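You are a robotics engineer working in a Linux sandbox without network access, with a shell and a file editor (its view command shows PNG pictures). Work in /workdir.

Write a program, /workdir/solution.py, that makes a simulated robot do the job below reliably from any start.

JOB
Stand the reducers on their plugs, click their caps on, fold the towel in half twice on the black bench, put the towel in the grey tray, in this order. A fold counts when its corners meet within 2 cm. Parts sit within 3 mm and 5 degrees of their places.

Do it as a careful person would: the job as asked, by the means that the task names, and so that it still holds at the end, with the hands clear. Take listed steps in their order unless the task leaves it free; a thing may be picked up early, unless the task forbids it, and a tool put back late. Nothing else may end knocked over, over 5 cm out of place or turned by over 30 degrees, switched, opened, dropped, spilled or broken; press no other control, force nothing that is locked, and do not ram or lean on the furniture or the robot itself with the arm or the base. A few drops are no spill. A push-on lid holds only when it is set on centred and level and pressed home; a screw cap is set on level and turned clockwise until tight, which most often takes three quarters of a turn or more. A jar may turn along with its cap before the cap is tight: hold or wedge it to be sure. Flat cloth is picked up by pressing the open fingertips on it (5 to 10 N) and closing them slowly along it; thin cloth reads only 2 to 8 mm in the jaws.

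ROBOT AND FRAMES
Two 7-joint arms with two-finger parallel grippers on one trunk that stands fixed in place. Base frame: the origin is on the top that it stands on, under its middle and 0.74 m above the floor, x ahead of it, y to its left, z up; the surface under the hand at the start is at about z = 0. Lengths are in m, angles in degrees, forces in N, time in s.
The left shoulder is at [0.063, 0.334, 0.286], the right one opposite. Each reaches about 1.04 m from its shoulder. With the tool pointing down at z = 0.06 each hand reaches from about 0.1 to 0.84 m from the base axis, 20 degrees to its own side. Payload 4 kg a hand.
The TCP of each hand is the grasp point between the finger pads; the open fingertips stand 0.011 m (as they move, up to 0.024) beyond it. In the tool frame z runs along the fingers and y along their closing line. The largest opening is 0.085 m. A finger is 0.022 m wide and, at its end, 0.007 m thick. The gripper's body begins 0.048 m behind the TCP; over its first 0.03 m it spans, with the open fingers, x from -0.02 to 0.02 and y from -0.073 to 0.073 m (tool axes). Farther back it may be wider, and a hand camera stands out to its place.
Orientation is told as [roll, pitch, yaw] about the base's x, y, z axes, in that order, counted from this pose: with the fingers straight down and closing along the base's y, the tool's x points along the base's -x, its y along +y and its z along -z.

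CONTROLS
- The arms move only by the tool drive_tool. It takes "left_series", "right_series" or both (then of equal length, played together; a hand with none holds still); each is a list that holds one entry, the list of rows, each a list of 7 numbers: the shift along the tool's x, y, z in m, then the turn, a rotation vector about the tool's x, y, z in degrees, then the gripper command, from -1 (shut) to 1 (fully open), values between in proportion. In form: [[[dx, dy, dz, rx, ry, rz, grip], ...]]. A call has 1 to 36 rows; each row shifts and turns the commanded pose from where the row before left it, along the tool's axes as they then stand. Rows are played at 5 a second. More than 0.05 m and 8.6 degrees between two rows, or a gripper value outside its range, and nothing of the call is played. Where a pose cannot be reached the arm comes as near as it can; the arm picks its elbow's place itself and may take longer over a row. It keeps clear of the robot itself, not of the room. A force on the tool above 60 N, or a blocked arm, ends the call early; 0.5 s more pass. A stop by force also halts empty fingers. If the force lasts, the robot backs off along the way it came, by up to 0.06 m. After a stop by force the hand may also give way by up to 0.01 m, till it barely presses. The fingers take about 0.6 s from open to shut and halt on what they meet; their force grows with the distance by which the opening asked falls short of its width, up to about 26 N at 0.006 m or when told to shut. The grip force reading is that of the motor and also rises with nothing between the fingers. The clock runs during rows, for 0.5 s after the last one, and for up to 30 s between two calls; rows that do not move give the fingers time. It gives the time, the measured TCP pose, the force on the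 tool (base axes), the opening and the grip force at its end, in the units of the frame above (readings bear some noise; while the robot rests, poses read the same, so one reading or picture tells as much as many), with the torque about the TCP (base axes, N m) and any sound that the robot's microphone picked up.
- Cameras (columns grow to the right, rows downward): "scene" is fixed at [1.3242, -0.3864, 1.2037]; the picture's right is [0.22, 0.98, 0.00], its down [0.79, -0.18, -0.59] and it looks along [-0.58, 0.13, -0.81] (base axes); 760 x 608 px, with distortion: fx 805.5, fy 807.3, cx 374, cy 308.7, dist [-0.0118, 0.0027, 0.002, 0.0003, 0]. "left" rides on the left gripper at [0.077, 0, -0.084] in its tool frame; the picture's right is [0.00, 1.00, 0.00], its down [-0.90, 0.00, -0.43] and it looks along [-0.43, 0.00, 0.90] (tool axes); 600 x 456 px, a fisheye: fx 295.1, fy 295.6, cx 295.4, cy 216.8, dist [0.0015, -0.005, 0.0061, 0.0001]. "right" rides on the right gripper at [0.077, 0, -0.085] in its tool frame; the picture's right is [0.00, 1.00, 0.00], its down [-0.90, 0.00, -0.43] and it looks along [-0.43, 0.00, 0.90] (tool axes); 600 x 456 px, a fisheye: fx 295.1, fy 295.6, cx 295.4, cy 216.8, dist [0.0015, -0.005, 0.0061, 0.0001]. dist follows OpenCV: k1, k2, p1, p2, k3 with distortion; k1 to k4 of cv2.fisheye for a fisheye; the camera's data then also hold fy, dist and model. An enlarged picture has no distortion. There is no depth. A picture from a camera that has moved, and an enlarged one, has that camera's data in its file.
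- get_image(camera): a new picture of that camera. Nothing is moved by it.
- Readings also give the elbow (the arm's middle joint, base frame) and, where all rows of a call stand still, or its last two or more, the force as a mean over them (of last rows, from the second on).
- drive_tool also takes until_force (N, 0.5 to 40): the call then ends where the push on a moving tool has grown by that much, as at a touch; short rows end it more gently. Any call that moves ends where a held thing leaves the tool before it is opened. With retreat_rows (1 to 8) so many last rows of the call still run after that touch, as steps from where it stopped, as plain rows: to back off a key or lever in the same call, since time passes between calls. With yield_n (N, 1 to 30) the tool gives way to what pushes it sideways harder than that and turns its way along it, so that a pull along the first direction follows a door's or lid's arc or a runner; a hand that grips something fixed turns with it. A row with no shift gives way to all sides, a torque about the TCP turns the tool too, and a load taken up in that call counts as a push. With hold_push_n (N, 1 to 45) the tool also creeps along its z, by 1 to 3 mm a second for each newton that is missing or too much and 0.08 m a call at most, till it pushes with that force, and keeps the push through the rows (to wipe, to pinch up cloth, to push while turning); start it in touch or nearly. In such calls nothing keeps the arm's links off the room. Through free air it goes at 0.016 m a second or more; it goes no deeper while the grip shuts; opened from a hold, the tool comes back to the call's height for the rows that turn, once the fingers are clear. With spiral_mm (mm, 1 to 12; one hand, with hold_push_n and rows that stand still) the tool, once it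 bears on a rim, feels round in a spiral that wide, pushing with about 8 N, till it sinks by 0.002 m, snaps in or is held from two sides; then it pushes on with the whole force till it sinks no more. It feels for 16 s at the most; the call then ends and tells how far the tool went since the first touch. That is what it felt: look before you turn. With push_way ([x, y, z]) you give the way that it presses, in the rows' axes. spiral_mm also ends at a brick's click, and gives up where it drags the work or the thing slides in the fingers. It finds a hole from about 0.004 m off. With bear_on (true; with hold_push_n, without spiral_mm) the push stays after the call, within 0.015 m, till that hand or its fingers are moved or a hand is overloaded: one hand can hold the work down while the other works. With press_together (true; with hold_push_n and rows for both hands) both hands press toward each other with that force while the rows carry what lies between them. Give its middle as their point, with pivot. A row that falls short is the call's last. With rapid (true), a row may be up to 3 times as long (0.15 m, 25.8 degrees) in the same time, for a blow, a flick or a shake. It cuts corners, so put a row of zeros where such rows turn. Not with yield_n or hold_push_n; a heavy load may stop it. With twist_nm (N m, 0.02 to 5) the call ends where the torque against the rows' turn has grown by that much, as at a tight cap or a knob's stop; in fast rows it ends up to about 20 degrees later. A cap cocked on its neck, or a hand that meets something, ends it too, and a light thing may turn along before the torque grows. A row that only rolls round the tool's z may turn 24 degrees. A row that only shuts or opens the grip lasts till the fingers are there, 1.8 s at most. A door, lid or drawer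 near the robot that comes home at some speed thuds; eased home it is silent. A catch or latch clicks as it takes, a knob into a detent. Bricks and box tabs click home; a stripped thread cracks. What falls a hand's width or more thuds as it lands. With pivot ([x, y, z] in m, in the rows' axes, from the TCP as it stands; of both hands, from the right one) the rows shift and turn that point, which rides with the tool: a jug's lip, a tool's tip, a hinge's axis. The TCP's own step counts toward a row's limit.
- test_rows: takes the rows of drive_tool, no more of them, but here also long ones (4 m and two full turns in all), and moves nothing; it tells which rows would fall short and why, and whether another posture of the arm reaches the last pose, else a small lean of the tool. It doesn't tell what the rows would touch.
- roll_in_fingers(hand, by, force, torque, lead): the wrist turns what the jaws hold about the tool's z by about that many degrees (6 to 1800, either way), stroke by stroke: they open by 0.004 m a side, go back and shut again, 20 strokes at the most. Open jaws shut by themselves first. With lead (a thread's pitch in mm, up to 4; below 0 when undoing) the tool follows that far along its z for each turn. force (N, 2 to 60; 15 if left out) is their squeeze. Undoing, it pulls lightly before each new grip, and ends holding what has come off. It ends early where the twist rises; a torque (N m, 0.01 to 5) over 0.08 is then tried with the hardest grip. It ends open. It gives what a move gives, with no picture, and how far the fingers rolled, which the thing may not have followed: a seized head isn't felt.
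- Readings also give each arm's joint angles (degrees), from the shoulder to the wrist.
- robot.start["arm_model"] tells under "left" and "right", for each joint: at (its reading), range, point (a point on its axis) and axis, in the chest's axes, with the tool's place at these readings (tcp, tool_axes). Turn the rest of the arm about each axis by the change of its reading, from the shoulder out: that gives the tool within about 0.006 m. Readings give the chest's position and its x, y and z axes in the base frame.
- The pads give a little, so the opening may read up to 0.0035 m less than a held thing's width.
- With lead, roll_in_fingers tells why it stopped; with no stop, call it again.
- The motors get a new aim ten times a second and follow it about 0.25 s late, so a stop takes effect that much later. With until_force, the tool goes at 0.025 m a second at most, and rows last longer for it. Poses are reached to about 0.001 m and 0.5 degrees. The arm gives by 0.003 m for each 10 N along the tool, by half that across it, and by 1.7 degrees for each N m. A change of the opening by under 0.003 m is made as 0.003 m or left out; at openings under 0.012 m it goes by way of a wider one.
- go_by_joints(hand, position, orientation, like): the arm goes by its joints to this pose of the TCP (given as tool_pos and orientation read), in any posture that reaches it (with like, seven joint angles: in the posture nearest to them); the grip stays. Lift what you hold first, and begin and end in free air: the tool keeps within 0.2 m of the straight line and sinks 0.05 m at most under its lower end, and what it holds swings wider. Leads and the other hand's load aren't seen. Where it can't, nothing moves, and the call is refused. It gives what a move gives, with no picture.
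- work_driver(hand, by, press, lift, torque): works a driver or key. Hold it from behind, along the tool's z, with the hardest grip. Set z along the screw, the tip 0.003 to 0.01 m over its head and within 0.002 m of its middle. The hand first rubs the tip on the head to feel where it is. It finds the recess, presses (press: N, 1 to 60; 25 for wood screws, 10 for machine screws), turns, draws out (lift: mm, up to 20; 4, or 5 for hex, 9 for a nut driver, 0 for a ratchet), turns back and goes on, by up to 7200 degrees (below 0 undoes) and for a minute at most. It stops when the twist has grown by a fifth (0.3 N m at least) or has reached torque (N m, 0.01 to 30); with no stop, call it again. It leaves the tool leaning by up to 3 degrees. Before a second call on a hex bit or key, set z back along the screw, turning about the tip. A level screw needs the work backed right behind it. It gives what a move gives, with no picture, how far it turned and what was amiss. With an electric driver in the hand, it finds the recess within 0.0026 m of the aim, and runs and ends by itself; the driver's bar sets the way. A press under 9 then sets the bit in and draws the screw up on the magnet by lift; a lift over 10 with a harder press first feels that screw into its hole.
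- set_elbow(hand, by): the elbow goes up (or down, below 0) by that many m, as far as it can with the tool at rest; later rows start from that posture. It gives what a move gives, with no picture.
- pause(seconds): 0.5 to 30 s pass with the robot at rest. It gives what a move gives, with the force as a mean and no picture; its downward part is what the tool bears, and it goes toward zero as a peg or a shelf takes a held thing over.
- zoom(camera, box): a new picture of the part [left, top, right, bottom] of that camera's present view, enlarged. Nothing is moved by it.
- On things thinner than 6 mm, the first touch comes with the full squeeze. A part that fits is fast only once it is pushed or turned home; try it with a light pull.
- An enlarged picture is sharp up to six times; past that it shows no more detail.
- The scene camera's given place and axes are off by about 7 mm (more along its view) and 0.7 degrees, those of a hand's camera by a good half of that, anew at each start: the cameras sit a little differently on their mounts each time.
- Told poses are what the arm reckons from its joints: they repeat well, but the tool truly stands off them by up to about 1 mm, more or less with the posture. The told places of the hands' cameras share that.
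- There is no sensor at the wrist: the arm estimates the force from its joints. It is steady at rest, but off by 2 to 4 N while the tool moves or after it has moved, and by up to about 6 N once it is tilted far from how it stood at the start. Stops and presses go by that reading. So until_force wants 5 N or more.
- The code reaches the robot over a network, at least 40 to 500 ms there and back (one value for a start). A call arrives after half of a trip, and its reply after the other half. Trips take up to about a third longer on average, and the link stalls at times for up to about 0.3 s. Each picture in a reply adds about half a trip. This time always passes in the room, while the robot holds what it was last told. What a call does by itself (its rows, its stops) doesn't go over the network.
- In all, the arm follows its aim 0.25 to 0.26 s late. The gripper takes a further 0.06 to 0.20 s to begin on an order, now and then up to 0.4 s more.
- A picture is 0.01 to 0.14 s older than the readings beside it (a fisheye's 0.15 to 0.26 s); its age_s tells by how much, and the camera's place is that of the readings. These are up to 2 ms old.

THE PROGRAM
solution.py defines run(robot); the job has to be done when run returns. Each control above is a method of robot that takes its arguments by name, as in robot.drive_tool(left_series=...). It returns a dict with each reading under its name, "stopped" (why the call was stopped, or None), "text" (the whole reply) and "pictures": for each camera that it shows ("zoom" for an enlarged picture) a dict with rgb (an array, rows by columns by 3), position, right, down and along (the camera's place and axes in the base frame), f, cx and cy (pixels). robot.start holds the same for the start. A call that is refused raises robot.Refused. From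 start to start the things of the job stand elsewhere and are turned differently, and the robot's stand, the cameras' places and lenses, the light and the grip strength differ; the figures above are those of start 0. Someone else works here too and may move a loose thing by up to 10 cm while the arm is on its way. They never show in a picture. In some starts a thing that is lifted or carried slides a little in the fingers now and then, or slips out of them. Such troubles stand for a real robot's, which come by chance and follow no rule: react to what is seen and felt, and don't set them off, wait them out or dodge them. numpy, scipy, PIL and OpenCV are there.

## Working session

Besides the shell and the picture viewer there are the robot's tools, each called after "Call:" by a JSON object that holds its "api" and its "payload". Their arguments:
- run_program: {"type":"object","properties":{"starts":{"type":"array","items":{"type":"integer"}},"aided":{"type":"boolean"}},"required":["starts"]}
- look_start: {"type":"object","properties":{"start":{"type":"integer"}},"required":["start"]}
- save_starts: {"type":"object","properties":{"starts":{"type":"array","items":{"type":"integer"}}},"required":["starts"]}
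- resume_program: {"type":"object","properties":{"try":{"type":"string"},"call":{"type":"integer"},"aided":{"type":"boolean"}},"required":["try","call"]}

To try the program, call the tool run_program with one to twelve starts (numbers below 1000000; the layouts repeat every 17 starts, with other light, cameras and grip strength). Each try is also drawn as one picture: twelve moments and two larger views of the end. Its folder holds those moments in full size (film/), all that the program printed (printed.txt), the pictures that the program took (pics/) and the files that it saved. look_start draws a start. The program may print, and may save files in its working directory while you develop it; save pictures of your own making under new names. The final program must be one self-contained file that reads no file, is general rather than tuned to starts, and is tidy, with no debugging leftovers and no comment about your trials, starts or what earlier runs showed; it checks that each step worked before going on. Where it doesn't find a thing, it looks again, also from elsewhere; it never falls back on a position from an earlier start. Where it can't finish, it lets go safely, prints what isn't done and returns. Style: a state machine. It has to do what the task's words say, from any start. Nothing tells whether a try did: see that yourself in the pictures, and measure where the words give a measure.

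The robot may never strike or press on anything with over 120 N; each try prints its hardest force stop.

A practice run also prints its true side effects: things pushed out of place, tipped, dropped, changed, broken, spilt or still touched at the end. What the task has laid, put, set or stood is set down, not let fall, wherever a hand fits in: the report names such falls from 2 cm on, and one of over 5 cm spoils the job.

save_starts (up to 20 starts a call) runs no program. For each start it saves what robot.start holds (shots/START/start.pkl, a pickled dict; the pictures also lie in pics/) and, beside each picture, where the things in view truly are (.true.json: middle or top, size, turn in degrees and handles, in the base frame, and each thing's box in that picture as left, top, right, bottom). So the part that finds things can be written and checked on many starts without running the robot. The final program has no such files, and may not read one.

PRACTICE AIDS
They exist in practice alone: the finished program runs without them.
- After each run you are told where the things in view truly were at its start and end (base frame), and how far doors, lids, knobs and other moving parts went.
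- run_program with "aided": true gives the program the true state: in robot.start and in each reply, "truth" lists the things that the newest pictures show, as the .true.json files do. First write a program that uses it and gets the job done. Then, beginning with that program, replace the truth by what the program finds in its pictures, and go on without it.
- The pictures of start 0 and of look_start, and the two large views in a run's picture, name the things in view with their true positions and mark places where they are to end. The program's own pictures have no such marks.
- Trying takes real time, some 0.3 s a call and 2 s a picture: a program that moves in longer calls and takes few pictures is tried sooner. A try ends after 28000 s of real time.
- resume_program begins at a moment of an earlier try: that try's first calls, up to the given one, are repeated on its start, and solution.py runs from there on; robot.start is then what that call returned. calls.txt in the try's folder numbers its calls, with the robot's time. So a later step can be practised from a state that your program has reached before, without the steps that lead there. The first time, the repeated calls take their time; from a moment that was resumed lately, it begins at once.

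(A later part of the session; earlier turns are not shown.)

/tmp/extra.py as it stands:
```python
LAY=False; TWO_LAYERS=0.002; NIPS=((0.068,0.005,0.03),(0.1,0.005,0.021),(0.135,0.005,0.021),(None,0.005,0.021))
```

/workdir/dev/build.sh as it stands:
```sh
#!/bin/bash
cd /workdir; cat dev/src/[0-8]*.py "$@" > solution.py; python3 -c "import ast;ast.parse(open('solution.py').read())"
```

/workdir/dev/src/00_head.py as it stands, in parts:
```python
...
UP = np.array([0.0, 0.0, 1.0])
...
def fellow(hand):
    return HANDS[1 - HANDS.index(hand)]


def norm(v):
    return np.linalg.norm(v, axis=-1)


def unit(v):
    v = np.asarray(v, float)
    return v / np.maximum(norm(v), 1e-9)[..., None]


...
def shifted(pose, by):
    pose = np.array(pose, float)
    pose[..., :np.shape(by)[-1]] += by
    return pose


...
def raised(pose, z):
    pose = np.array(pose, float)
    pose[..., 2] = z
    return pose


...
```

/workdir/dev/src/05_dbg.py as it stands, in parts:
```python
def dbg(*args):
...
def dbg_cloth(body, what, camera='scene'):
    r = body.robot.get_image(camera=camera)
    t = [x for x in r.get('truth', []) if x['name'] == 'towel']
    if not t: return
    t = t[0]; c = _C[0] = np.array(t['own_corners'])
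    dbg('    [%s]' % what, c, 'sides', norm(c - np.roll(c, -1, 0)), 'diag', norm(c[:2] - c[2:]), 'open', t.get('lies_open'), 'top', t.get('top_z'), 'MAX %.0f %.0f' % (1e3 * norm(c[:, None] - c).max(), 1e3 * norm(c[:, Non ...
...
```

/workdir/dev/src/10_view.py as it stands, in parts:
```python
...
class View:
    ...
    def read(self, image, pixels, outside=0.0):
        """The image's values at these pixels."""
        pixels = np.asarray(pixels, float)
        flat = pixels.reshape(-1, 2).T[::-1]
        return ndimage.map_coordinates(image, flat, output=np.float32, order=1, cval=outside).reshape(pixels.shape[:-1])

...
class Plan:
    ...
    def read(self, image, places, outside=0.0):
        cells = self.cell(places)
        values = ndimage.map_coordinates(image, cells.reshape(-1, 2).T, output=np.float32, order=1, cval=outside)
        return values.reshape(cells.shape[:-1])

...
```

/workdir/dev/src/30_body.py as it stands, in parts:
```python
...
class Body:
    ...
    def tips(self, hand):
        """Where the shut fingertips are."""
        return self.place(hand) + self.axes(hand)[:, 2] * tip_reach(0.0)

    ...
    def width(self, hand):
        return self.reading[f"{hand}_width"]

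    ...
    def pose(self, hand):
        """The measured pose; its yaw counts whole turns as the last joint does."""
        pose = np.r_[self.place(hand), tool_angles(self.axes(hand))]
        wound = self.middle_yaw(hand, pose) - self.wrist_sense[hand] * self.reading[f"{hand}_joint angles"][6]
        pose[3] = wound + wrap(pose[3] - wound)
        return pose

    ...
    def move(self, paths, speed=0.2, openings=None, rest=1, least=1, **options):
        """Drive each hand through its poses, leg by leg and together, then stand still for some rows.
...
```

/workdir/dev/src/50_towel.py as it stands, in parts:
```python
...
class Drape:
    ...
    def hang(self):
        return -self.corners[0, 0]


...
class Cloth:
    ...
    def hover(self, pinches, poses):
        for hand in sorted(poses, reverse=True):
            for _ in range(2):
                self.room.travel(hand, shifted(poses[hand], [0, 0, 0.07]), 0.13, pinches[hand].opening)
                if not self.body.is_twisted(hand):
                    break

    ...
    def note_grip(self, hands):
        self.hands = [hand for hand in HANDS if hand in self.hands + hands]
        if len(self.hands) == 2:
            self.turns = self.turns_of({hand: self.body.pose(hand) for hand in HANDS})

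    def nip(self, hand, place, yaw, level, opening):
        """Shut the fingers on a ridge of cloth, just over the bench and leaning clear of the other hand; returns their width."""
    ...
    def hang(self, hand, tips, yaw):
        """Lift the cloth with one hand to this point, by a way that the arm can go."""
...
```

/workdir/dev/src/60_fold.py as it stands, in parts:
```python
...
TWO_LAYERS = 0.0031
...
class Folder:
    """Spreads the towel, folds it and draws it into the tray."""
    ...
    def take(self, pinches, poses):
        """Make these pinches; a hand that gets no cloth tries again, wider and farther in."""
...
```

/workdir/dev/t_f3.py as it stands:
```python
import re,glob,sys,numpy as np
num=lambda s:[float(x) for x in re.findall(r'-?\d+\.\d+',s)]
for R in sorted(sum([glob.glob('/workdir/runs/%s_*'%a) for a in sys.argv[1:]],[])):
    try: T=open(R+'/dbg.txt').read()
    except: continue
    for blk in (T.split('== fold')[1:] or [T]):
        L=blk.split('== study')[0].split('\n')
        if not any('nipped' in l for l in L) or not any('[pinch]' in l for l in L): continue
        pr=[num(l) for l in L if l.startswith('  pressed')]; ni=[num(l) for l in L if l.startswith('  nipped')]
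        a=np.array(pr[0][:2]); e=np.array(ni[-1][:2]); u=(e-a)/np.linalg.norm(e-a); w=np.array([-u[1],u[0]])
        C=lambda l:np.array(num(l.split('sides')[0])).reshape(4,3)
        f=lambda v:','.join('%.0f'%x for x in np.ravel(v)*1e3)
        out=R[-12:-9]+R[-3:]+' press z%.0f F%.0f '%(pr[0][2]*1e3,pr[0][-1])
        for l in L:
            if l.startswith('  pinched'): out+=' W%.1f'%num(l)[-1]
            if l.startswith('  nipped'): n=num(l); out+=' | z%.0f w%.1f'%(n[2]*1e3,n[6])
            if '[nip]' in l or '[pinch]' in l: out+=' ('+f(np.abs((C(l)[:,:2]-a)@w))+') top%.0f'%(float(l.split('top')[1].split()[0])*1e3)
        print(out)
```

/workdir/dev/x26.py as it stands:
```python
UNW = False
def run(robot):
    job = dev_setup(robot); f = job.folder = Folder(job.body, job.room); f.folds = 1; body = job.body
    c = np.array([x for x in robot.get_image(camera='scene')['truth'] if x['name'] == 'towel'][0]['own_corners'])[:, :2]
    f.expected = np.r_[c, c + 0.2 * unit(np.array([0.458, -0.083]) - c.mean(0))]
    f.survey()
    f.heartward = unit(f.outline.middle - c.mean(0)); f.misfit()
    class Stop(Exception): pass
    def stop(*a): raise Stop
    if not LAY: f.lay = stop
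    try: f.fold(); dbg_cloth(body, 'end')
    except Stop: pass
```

View /workdir/view/t.png

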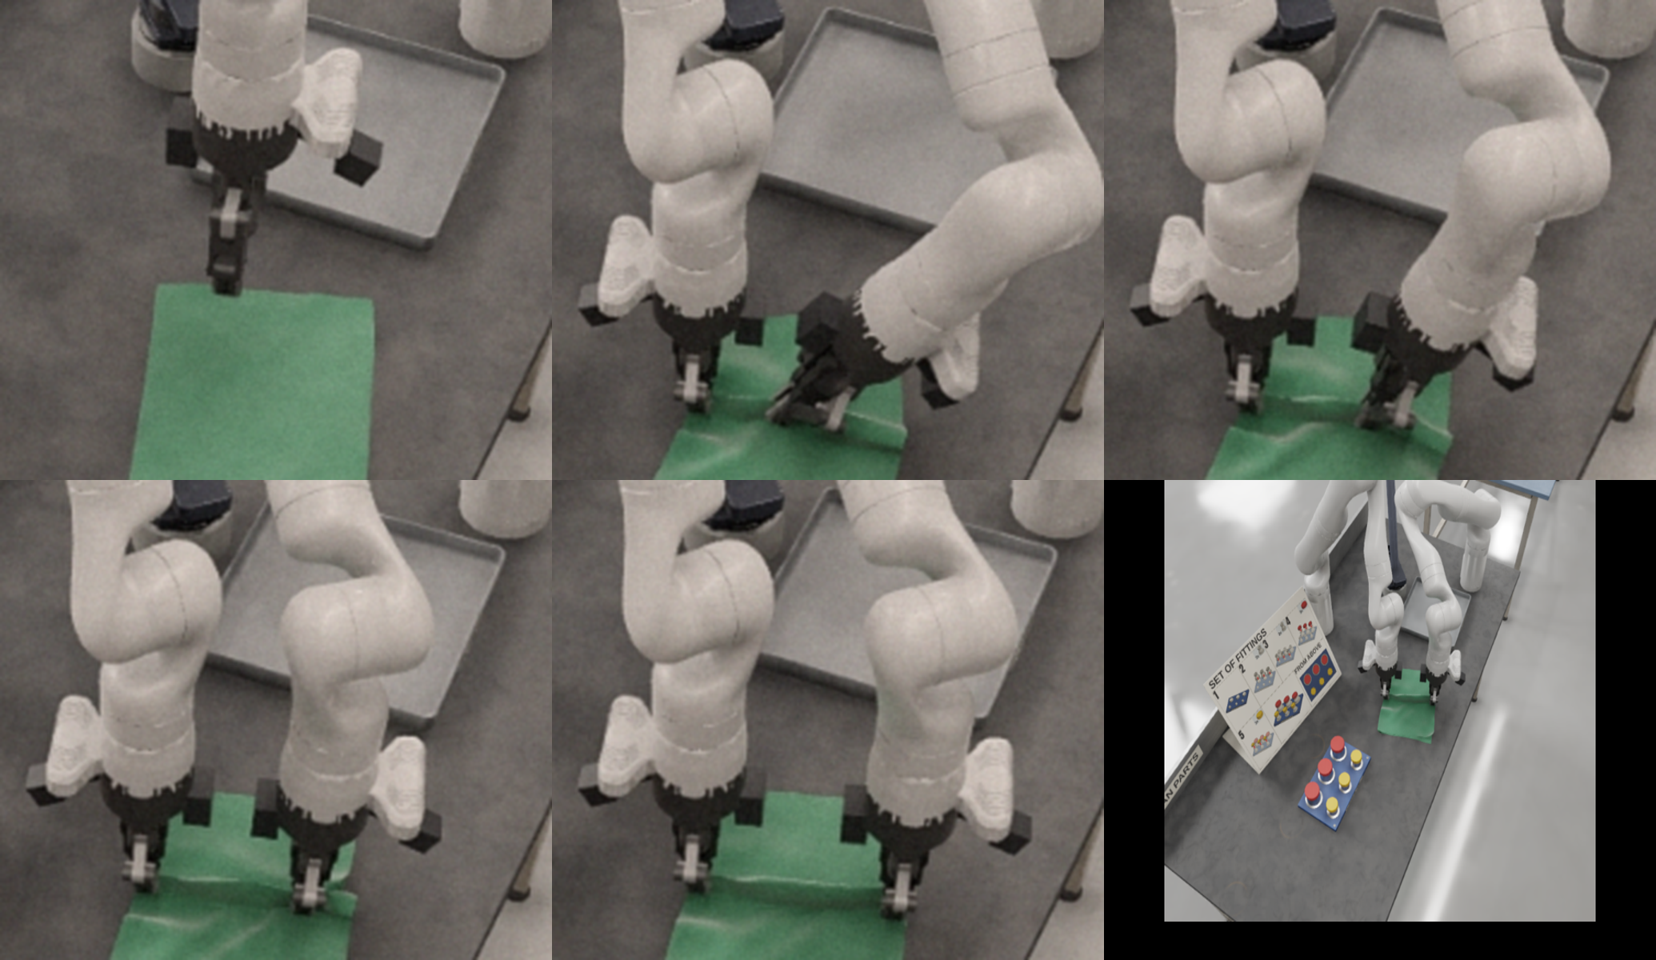

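```bash
cd /workdir; echo "LAY=True; TWO_LAYERS=0.002; NIPS=((0.07,0.004,0.034),(None,0.005,0.028))" > /tmp/extra.py; ./dev/build.sh dev/st_093_start119.py dev/x26.py /tmp/extra.py
```

```text
(no output)
```

Call:
{"api": "resume_program", "payload": {"try": "093_start119", "call": 469, "aided": true}}

```text
start 119: the program ran to its end; ended at 762 s after 33 calls; force stops 0; side effects: none; picture: runs/098_start119/film.png
truly, at the start (base frame, m): large reducer middle [0.805, -0.401, 0.023], turned -83.0 degrees; large reducer middle [0.718, -0.228, 0.023], turned -55.0 degrees; large reducer middle [0.387, -0.254, 0.023], turned -158.0 degrees; small reducer middle [0.684, -0.306, 0.02], turned 96.0 degrees; small reducer middle [0.812, -0.285, 0.02], turned -21.0 degrees; small reducer middle [0.52, 0.029, 0.02], turned -91.0 degrees; red dust cap middle [0.512, -0.146, 0.006], turned -63.0 degrees; red dust cap middle [0.616, -0.102, 0.006], turned 61.0 degrees; red dust cap middle [0.555, -0.222, 0.006], turned 106.0 degrees; yellow dust cap middle [0.495, -0.305, 0.006], turned 42.0 degrees; yellow dust cap middle [0.421, 0.016, 0.006], turned 32.0 degrees; yellow dust cap middle [0.446, 0.079, 0.006], turned 170.0 degrees; towel middle [0.345, -0.087, 0.021], its own corners [[0.435, -0.16, 0.01], [0.35, -0.189, 0.001], [0.306, -0.098, 0.023], [0.37, 0.016, 0.001]], 27% lying open; black bench top [0.341, -0.225, 0.0], turned 135.0 degrees; towel tray top [0.153, 0.121, 0.004], turned 139.0 degrees; fittings leaflet middle [0.32, -0.529, 0.133], turned 127.0 degrees
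truly, at the end (base frame, m): large reducer middle [0.646, -0.486, 0.035], turned -92.0 degrees; large reducer middle [0.594, -0.433, 0.035], turned -94.0 degrees; large reducer middle [0.541, -0.379, 0.035], turned -103.0 degrees; small reducer middle [0.592, -0.329, 0.032], turned 94.0 degrees; small reducer middle [0.698, -0.435, 0.032], turned -19.0 degrees; small reducer middle [0.644, -0.382, 0.032], turned -82.0 degrees; red dust cap middle [0.594, -0.433, 0.054], turned -65.0 degrees; red dust cap middle [0.646, -0.486, 0.054], turned 60.0 degrees; red dust cap middle [0.541, -0.379, 0.054], turned 119.0 degrees; yellow dust cap middle [0.592, -0.329, 0.049], turned 91.0 degrees; yellow dust cap middle [0.644, -0.382, 0.049], turned 4.0 degrees; yellow dust cap middle [0.698, -0.435, 0.05], turned 149.0 degrees; towel middle [0.491, -0.025, 0.004], its own corners [[0.491, 0.094, 0.003], [0.493, 0.091, 0.001], [0.471, 0.081, 0.001], [0.49, 0.086, 0.019]], 26% lying open; black bench top [0.341, -0.225, 0.0], turned 135.0 degrees; grey tray middle [0.153, 0.121, 0.013], turned 139.0 degrees; fittings leaflet middle [0.321, -0.53, 0.133], turned 125.0 degrees
```

```bash
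cd /workdir; python3 dev/t_f3.py 098; grep "\[" runs/098_start119/dbg.txt | tail -6 | cut -c1-220
```

```text
098119 press z22 F5  W3.6 (151,142,145,138) top30 | z31 w4.0 (136,120,120,123) top33 | z29 w4.0 (132,131,128,121) top34
  via [0.452 -0.094 0.127 65.2 0.167]
  carried [0.636 0.075 0.155 126.7 0.167] miss [-0.240 0.092 -0.070 -0.289 0.215] [4.0 3.6]
    [hang] [[0.581 0.153 0.019] [0.580 0.149 0.020] [0.561 0.137 0.031] [0.594 0.158 0.034]] sides [0.004 0.025 0.039 0.020] diag [0.028 0.022] open 0.070 top 0.173 MAX 39 39
  carried [0.451 -0.067 0.009 127.0 0.169] miss [0.574 -0.856 0.950 -0.030 2.1] [4.0 3.6]
    [laid] [[0.489 0.093 0.003] [0.491 0.090 0.001] [0.469 0.080 0.001] [0.488 0.085 0.019]] sides [0.004 0.024 0.027 0.018] diag [0.024 0.019] open 0.240 top 0.031 MAX 27 24
    [end] [[0.491 0.094 0.003] [0.493 0.091 0.001] [0.471 0.081 0.001] [0.490 0.086 0.019]] sides [0.004 0.024 0.027 0.018] diag [0.024 0.019] open 0.260 top 0.019 MAX 27 24
```

```bash
cd /workdir; cat > dev/t_f4.py <<'E'
import re,glob,sys,numpy as np
num=lambda s:[float(x) for x in re.findall(r'-?\d+\.\d+',s)]
C=lambda l:np.array(num(l.split('sides')[0])).reshape(4,3)
f=lambda v:','.join('%3.0f'%x for x in np.ravel(v)*1e3)
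for R in sorted(sum([glob.glob('/workdir/runs/%s_*'%a) for a in sys.argv[1:]],[])):
    try: T=open(R+'/dbg.txt').read()
    except: continue
    for blk in (T.split('== fold')[1:] or [T]):
        L=blk.split('\n')
        k=next((i for i,l in enumerate(L) if '[laid]' in l),None)
        if k is None or not any('nipped' in l for l in L[:k]) or not any('[pinch]' in l for l in L[:k]): continue
        try:
            lay=[num(l) for l in L[:k] if l.startswith('  lay')][-1]; way=np.radians(lay[3]); u=np.array([np.cos(way),np.sin(way)]); w=np.array([-u[1],u[0]])
            c0=C([l for l in L[:k] if '[pinch]' in l][0]); hang=C([l for l in L[:k] if '[hang]' in l][-1])
            car=num([l for l in L[:k] if l.startswith('  carried')][0]); a=np.radians(car[3]+90); 
            end=C(next((l for l in L[k:k+8] if '[survey]' in l or '[end]' in l),L[k]))
            # pairs: nearest corners before the fold; the higher one is outer
            j=1+np.argmin(np.linalg.norm(c0[1:,:2]-c0[0,:2],axis=1)); p=[0,j]; q=[i for i in range(4) if i not in p]
            p=sorted(p,key=lambda i:c0[i,2]); q=sorted(q,key=lambda i:c0[i,2])
            ni=[num(l) for l in L[:k] if l.startswith('  nipped')]; pr=[num(l) for l in L[:k] if l.startswith('  pressed')]
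            hl=[l for l in L[:k] if l.startswith('  pressed')][0].split()[1]
            line=np.array(pr[0][:2])-np.array(ni[-1][:2]); line=line if hl=='l' else -line
            fw=np.array([-line[1],line[0]])
            if (c0[p[0],:2]-c0[q[0],:2])@fw<0: p,q=q,p
            o=[p[1],p[0],q[0],q[1]]
            al=end[o,:2]@u; sd=end[o,:2]@w*(1 if hl=='l' else -1)
            sh=next((l for l in L[k:k+10] if 'shape 2' in l),'')
            print(R[-12:-9]+R[-3:],hl,'n%d'%len(ni),'w%.1f'%ni[-1][6],'hang',f(hang[o,2]-hang[o[1:3],2].mean()),'| short',f(al-al[1:3].mean()),'| side',f(sd-sd[1:3].mean()),'| z',f(end[o,2]),'| MAX %.0f %.0f'%(1e3*np.linalg.norm(end[:,None]-end,axis=2).max(),1e3*np.linalg.norm(end[:,None,:2]-end[:,:2],axis=2).max()),sh.split('blunt')[0][10:])
        except Exception as e: print(R,repr(e))
E
python3 dev/t_f4.py '08?' '09?' | cut -c1-220
```

```text
092113 r n3 w7.9 hang   5,  2, -2, 17 | short   5,  1, -1,  9 | side  -0, -2,  2, -1 | z   1,  8, 11, 13 | MAX 13 11 sides [-10.2 7.9 3.0 1.5] skew 2.4 stray 5.8 
093114 r n3 w3.6 hang -18,-22, 22,-27 | short   3, -9,  9,-12 | side   4, -3,  3, -4 | z   1,  5,  4,  8 | MAX 22 21 sides [-5.5 9.0 4.9 9.8] skew -7.8 stray 3.9 
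093117 r n3 w13.2 hang  55, 38,-38, 86 | short  96, -4,  4,114 | side 144,-14, 14,144 | z   1,  1,  4, 17 | MAX 198 197 sides [108.3 34.1 15.2 44.3] skew 108.4 stray 36.1 
093117 r n3 w8.1 hang   6,  2, -1,  9 | short   9,  2, -2,  3 | side   5,  0, -0, -8 | z   1,  1,  6, 18 | MAX 22 14 sides [-4.8 1.5 0.865 2.6] skew -4.4 stray 2.8 
093118 r n3 w5.6 hang   5, -1,  1,  1 | short   4,  3, -3, -6 | side   3,  1, -1,  3 | z   1,  4, 10, 15 | MAX 17 10 sides [-0.929 1.8 -1.4 2.3] skew 1.2 stray 1.2 
093119 r n3 w3.6 hang  27,  1, -1, 32 | short  43,  3, -3, 23 | side  12,  1, -1, -5 | z   1,  3,  2, 20 | MAX 48 48 sides [-9.2 -3.2 18.8 26.1] skew -5.2 stray 11.4 
093119 r n3 w6.5 hang   6,  1, -1,  6 | short  11,  2, -2, -2 | side   7,  1, -1, -5 | z   1,  5,  7,  8 | MAX 19 18 sides [-3.8 1.3 0.554 2.8] skew 0.552 stray 1.4 
093119 r n5 w4.0 hang  30,  0,  0, 27 | short  30,  3, -3, 19 | side   9,  1, -1, -7 | z   1,  3,  6, 12 | MAX 35 34 sides [-9.0 -5.6 18.9 21.3] skew 2.5 stray 6.8 
093124 r n6 w3.5 hang  24, -1,  1, 45 | short  25,  2, -2, 31 | side  10,  2, -2, 14 | z   1,  1,  1,  5 | MAX 37 37 sides [8.1 25.0 -5.0 -1.5] skew -14.8 stray 6.8 
093124 r n3 w3.5 hang   7,  1, -1, 22 | short  24,  4, -4, 16 | side   5,  3, -3,  9 | z   2,  1,  1,  5 | MAX 29 29 sides [-1.1 1.2 3.8 12.7] skew -3.6 stray 3.0 
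093125 r n3 w4.8 hang   3,  0,  0, 11 | short   7,  3, -3,  1 | side   4,  1, -1, -8 | z   1,  1,  3, 14 | MAX 18 13 sides [4.6 1.6 -7.7 2.2] skew 10.0 stray 5.5 
098119 r n2 w4.0 hang  12,  1, -1, 15 | short  24,  0, -0,  6 | side   3, -2,  2, -4 | z   1,  1,  3, 19 | MAX 27 24 
```

```bash
cd /workdir; cat > /tmp/extra.py <<'E'
LAY=True; TWO_LAYERS=0.002
NIPS=((0.07,0.004,0.034),(0.12,0.009,0.034),(None,0.009,0.034)); UP=0.04; HOLD=0.008
def take_ridge(self, pinches, poses, closed):
        body, cloth, hand = self.body, self.cloth, fellow(closed)
        start, end = pinches[closed].place, pinches[hand].place
        outward = unit(end - start)
        cloth.hover(pinches, poses)
        self.take({closed: pinches[closed]}, {closed: poses[closed]})
        low = body.pose(closed); draw = 0.004
        drawn = shifted(low, -draw * outward)
        body.move({closed: [shifted(body.pose(closed), [0, 0, 0.03]), shifted(drawn, [0, 0, 0.03]), shifted(drawn, [0, 0, 0.002])]}, speed=0.06, rest=0)
        for reach, level, opening in NIPS:
            cloth.nip(hand, start + ((reach or norm(end - start)) - draw) * outward, poses[hand][3], level, opening)
            if reach:
                now = body.pose(hand); dz = body.pose(closed)[2] - body.tips(closed)[2] - (now[2] - body.tips(hand)[2]) * 0
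                lift = body.tips(closed)[2] - body.tips(hand)[2]
                body.move({closed: [body.pose(closed), shifted(body.pose(closed), [0, 0, UP - lift]), shifted(drawn, [0, 0, 0.002])],
                           hand: [now, shifted(now, [0, 0, UP]), shifted(now, [0, 0, HOLD + 0.004 - level])]}, speed=0.06, rest=0)
                dbg('  lifted', body.width(hand) * 1e3, lift * 1e3); dbg_cloth(body, 'nip')
        body.move({hand: raised(body.pose(hand), body.pose(closed)[2])}, rest=0)
        cloth.note_grip([hand])
Folder.take_ridge = take_ridge
E
./dev/build.sh dev/st_093_start119.py dev/x26.py /tmp/extra.py; sed -n '/def move/,/def grip/p' dev/src/30_body.py
```

```text
    def move(self, paths, speed=0.2, openings=None, rest=1, least=1, **options):
        """Drive each hand through its poses, leg by leg and together, then stand still for some rows.

        Openings are reached gradually over the first leg. Returns why the call was stopped, if it was.
        """
        paths = {hand: np.atleast_2d(np.array(path, float)) for hand, path in paths.items()}
        tracks = {hand: [self.pose(hand)] for hand in paths}
        grips = {hand: [] for hand in paths}
        for leg in range(len(next(iter(paths.values())))):
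            steps = {hand: paths[hand][leg] - tracks[hand][-1] for hand in paths}
            count = max(max(norm(step[:3]) / (0.2 * speed), norm(step[3:]) / 8.0) for step in steps.values())
            count = max(int(np.ceil(count - 1e-6)), least)
            for hand, step in steps.items():
                wanted = (openings or {}).get(hand, self.opening[hand])
                tracks[hand] += list(tracks[hand][-1] + np.outer(np.arange(1, count + 1) / count, step))
                grips[hand] += list(np.linspace(self.opening[hand], wanted, count + 1)[1:])
                self.opening[hand] = wanted
        rows = {hand: self.rows(track + track[-1:] * rest, grips[hand] + grips[hand][-1:] * rest) for hand, track in tracks.items()}
        return self.play(rows, **options)

    def reaches(self, paths):
        """Whether the arms can go through these poses from where they are."""
        series = {f"{hand}_series": [self.rows([self.pose(hand), *path], [self.opening[hand]] * len(path))] for hand, path in paths.items()}
        try:
            text = self.robot.test_rows(**series)["text"]
            dbg('  unreachable', text[:400].replace('\n', ' ')) if "every row is in reach" not in text else 0
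            return "every row is in reach" in text
        except self.robot.Refused:
            return False

    def play(self, rows, **options):
        for first in range(0, len(next(iter(rows.values()))), 36):
            self.reading = self.robot.drive_tool(**{f"{hand}_series": [part[first:first + 36]] for hand, part in rows.items()}, **options)
            self.sounds += f" {self.reading.get('heard') or ''}"
            if self.reading["stopped"]:
                break
        return self.reading["stopped"]

    def stay(self, hands, rows=1, **options):
        return self.move({hand: self.pose(hand) for hand in hands}, rest=rows - 1, **options)

    def grip(self, openings, rows=1, **options):
```

Call:
{"api": "resume_program", "payload": {"try": "093_start119", "call": 469, "aided": true}}

```text
start 119: the program crashed; ended at 711 s after 0 calls; force stops 0; side effects: none; picture: runs/099_start119/film.png
truly, at the start (base frame, m): large reducer middle [0.805, -0.401, 0.023], turned -83.0 degrees; large reducer middle [0.718, -0.228, 0.023], turned -55.0 degrees; large reducer middle [0.387, -0.254, 0.023], turned -158.0 degrees; small reducer middle [0.684, -0.306, 0.02], turned 96.0 degrees; small reducer middle [0.812, -0.285, 0.02], turned -21.0 degrees; small reducer middle [0.52, 0.029, 0.02], turned -91.0 degrees; red dust cap middle [0.512, -0.146, 0.006], turned -63.0 degrees; red dust cap middle [0.616, -0.102, 0.006], turned 61.0 degrees; red dust cap middle [0.555, -0.222, 0.006], turned 106.0 degrees; yellow dust cap middle [0.495, -0.305, 0.006], turned 42.0 degrees; yellow dust cap middle [0.421, 0.016, 0.006], turned 32.0 degrees; yellow dust cap middle [0.446, 0.079, 0.006], turned 170.0 degrees; towel middle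 [0.345, -0.087, 0.021], its own corners [[0.435, -0.16, 0.01], [0.35, -0.189, 0.001], [0.306, -0.098, 0.023], [0.37, 0.016, 0.001]], 27% lying open; black bench top [0.341, -0.225, 0.0], turned 135.0 degrees; towel tray top [0.153, 0.121, 0.004], turned 139.0 degrees; fittings leaflet middle [0.32, -0.529, 0.133], turned 127.0 degrees
truly, at the end (base frame, m): large reducer middle [0.646, -0.486, 0.035], turned -92.0 degrees; large reducer middle [0.594, -0.433, 0.035], turned -94.0 degrees; large reducer middle [0.541, -0.379, 0.035], turned -103.0 degrees; small reducer middle [0.592, -0.329, 0.032], turned 94.0 degrees; small reducer middle [0.698, -0.435, 0.032], turned -19.0 degrees; small reducer middle [0.644, -0.382, 0.032], turned -82.0 degrees; red dust cap middle [0.594, -0.433, 0.054], turned -65.0 degrees; red dust cap middle [0.646, -0.486, 0.054], turned 60.0 degrees; red dust cap middle [0.541, -0.379, 0.054], turned 119.0 degrees; yellow dust cap middle [0.592, -0.329, 0.049], turned 91.0 degrees; yellow dust cap middle [0.644, -0.382, 0.049], turned 4.0 degrees; yellow dust cap middle [0.698, -0.435, 0.05], turned 149.0 degrees; towel middle [0.458, -0.083, 0.002], its own corners [[0.635, -0.062, 0.001], [0.366, 0.062, 0.001], [0.361, 0.061, 0.007], [0.621, -0.06, 0.016]], 52% lying open; black bench top [0.341, -0.225, 0.0], turned 135.0 degrees; grey tray middle [0.153, 0.121, 0.013], turned 139.0 degrees
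Traceback (most recent call last):
  File "solution.py", line 2742, in run
    job = dev_setup(robot); f = job.folder = Folder(job.body, job.room); f.folds = 1; body = job.body
  File "solution.py", line 2732, in dev_setup
    job = Job(robot); body, room = job.body, job.room
  File "solution.py", line 2449, in __init__
    self.body = Body(robot)
                ~~~~^^^^^^^
  File "solution.py", line 876, in __init__
    self.tilts = self._least_tilts()
                 ~~~~~~~~~~~~~~~~~^^
  File "solution.py", line 884, in _least_tilts
    poses[..., :3] += at_height(self.shoulder["left"], 0.0) - tool_axes(poses[0, 0])[..., 2] * tip_reach(0.0)
                                                              ~~~~~~~~~^^^^^^^^^^^^^
  File "solution.py", line 80, in tool_axes
    turn = Rotation.from_rotvec(flat[:, 3:4] * UP, degrees=True).as_matrix()
           ~~~~~~~~~~~~~~~~~~~~^^^^^^^^^^^^^^^^^^^^^^^^^^^^^^^^^
  File "scipy/spatial/transform/_rotation.pyx", line 1280, in scipy.spatial.transform._rotation.Rotation.from_rotvec
ValueError: Expected `rot_vec` to have shape (3,) or (N, 3), got (57, 1)
```

```bash
cd /workdir; python3 dev/t_f3.py 099; python3 dev/t_f4.py 099; grep lifted runs/099_start119/dbg.txt; python3 - <<'E'
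from PIL import Image
import glob
fs=sorted(glob.glob('runs/099_start119/pics/*scene.png'))[-9:-3]
ims=[Image.open(f).crop((330,200,560,400)).resize((552,480),Image.LANCZOS) for f in fs]
W=Image.new('RGB',(552*3,960))
for k,i in enumerate(ims): W.paste(i,(552*(k%3),480*(k//3)))
W.save('view/t.png')
E
```

```text
grep: runs/099_start119/dbg.txt: No such file or directory
```

View /workdir/view/t.png

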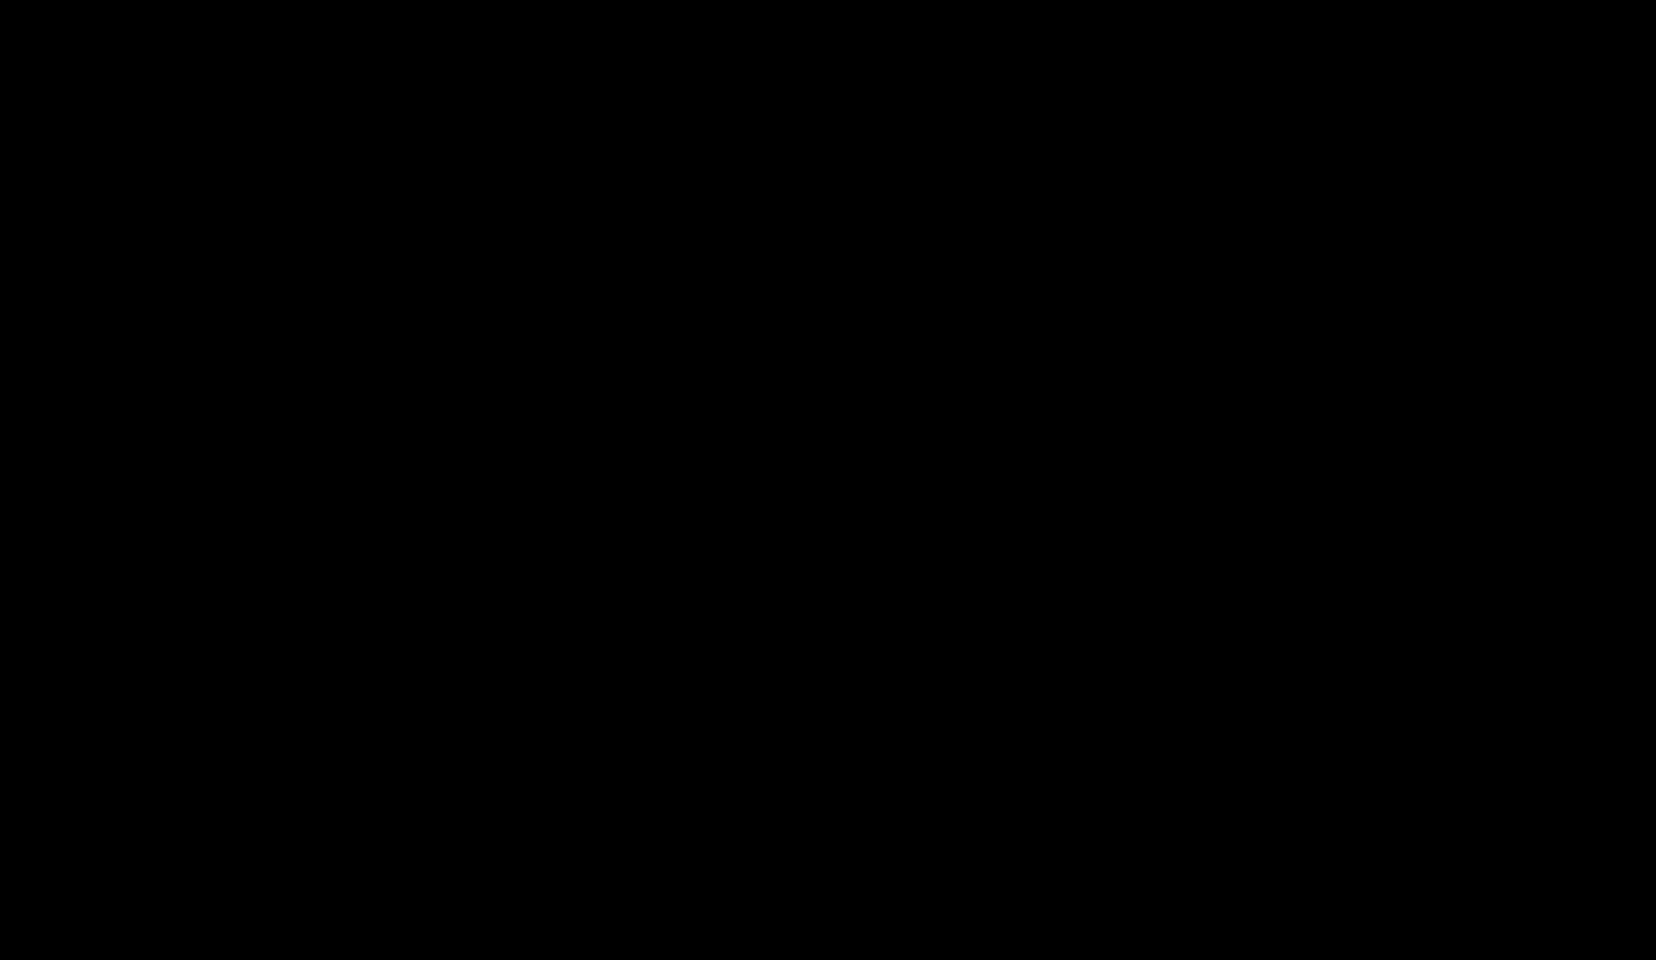

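```bash
cd /workdir; sed -i 's/\bUP\b/UPP/g' /tmp/extra.py; ./dev/build.sh dev/st_093_start119.py dev/x26.py /tmp/extra.py
```

```text
(no output)
```

Call:
{"api": "resume_program", "payload": {"try": "093_start119", "call": 469, "aided": true}}

```text
start 119: the program ran to its end; ended at 786 s after 41 calls; force stops 0; side effects: none; picture: runs/100_start119/film.png
truly, at the start (base frame, m): large reducer middle [0.805, -0.401, 0.023], turned -83.0 degrees; large reducer middle [0.718, -0.228, 0.023], turned -55.0 degrees; large reducer middle [0.387, -0.254, 0.023], turned -158.0 degrees; small reducer middle [0.684, -0.306, 0.02], turned 96.0 degrees; small reducer middle [0.812, -0.285, 0.02], turned -21.0 degrees; small reducer middle [0.52, 0.029, 0.02], turned -91.0 degrees; red dust cap middle [0.512, -0.146, 0.006], turned -63.0 degrees; red dust cap middle [0.616, -0.102, 0.006], turned 61.0 degrees; red dust cap middle [0.555, -0.222, 0.006], turned 106.0 degrees; yellow dust cap middle [0.495, -0.305, 0.006], turned 42.0 degrees; yellow dust cap middle [0.421, 0.016, 0.006], turned 32.0 degrees; yellow dust cap middle [0.446, 0.079, 0.006], turned 170.0 degrees; towel middle [0.345, -0.087, 0.021], its own corners [[0.435, -0.16, 0.01], [0.35, -0.189, 0.001], [0.306, -0.098, 0.023], [0.37, 0.016, 0.001]], 27% lying open; black bench top [0.341, -0.225, 0.0], turned 135.0 degrees; towel tray top [0.153, 0.121, 0.004], turned 139.0 degrees; fittings leaflet middle [0.32, -0.529, 0.133], turned 127.0 degrees
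truly, at the end (base frame, m): large reducer middle [0.646, -0.486, 0.035], turned -92.0 degrees; large reducer middle [0.594, -0.433, 0.035], turned -94.0 degrees; large reducer middle [0.541, -0.379, 0.035], turned -103.0 degrees; small reducer middle [0.592, -0.329, 0.032], turned 94.0 degrees; small reducer middle [0.698, -0.435, 0.032], turned -19.0 degrees; small reducer middle [0.644, -0.382, 0.032], turned -82.0 degrees; red dust cap middle [0.594, -0.433, 0.054], turned -65.0 degrees; red dust cap middle [0.646, -0.486, 0.054], turned 60.0 degrees; red dust cap middle [0.541, -0.379, 0.054], turned 119.0 degrees; yellow dust cap middle [0.592, -0.329, 0.049], turned 91.0 degrees; yellow dust cap middle [0.644, -0.382, 0.049], turned 4.0 degrees; yellow dust cap middle [0.698, -0.435, 0.05], turned 149.0 degrees; towel middle [0.481, -0.026, 0.004], its own corners [[0.467, 0.089, 0.005], [0.461, 0.088, 0.005], [0.452, 0.082, 0.001], [0.467, 0.081, 0.018]], 27% lying open; black bench top [0.341, -0.225, 0.0], turned 135.0 degrees; grey tray middle [0.153, 0.121, 0.013], turned 139.0 degrees; fittings leaflet middle [0.321, -0.53, 0.133], turned 125.0 degrees
```

```bash
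cd /workdir; python3 dev/t_f3.py 100; python3 dev/t_f4.py 100; grep lifted runs/100_start119/dbg.txt; cat > dev/t_pic.py <<'E'
from PIL import Image
import glob,sys
fs=sorted(glob.glob('/workdir/runs/%s_start119/pics/*scene.png'%sys.argv[1]))[-9:-3]
ims=[Image.open(f).crop((330,200,560,400)).resize((483,420),Image.LANCZOS) for f in fs]
W=Image.new('RGB',(483*3,840))
for k,i in enumerate(ims): W.paste(i,(483*(k%3),420*(k//3)))
W.save('/workdir/view/t.png')
E
python3 dev/t_pic.py 100
```

```text
100119 press z22 F6  W4.0 (151,143,146,138) top31 | z30 w6.7 (144,141,142,130) top32 (123,132,134,111) top36 | z35 w5.6 (117,107,105,108) top38 (117,106,104,106) top40 | z33 w7.2 (113,107,105,105) top39
100119 r n3 w7.2 hang  11,  2, -2,  9 | short  13,  3, -3,  2 | side   2,  1, -1, -8 | z   1,  5,  5, 18 | MAX 23 17 
  lifted 4.0 5.5
  lifted 5.3 3.8
```

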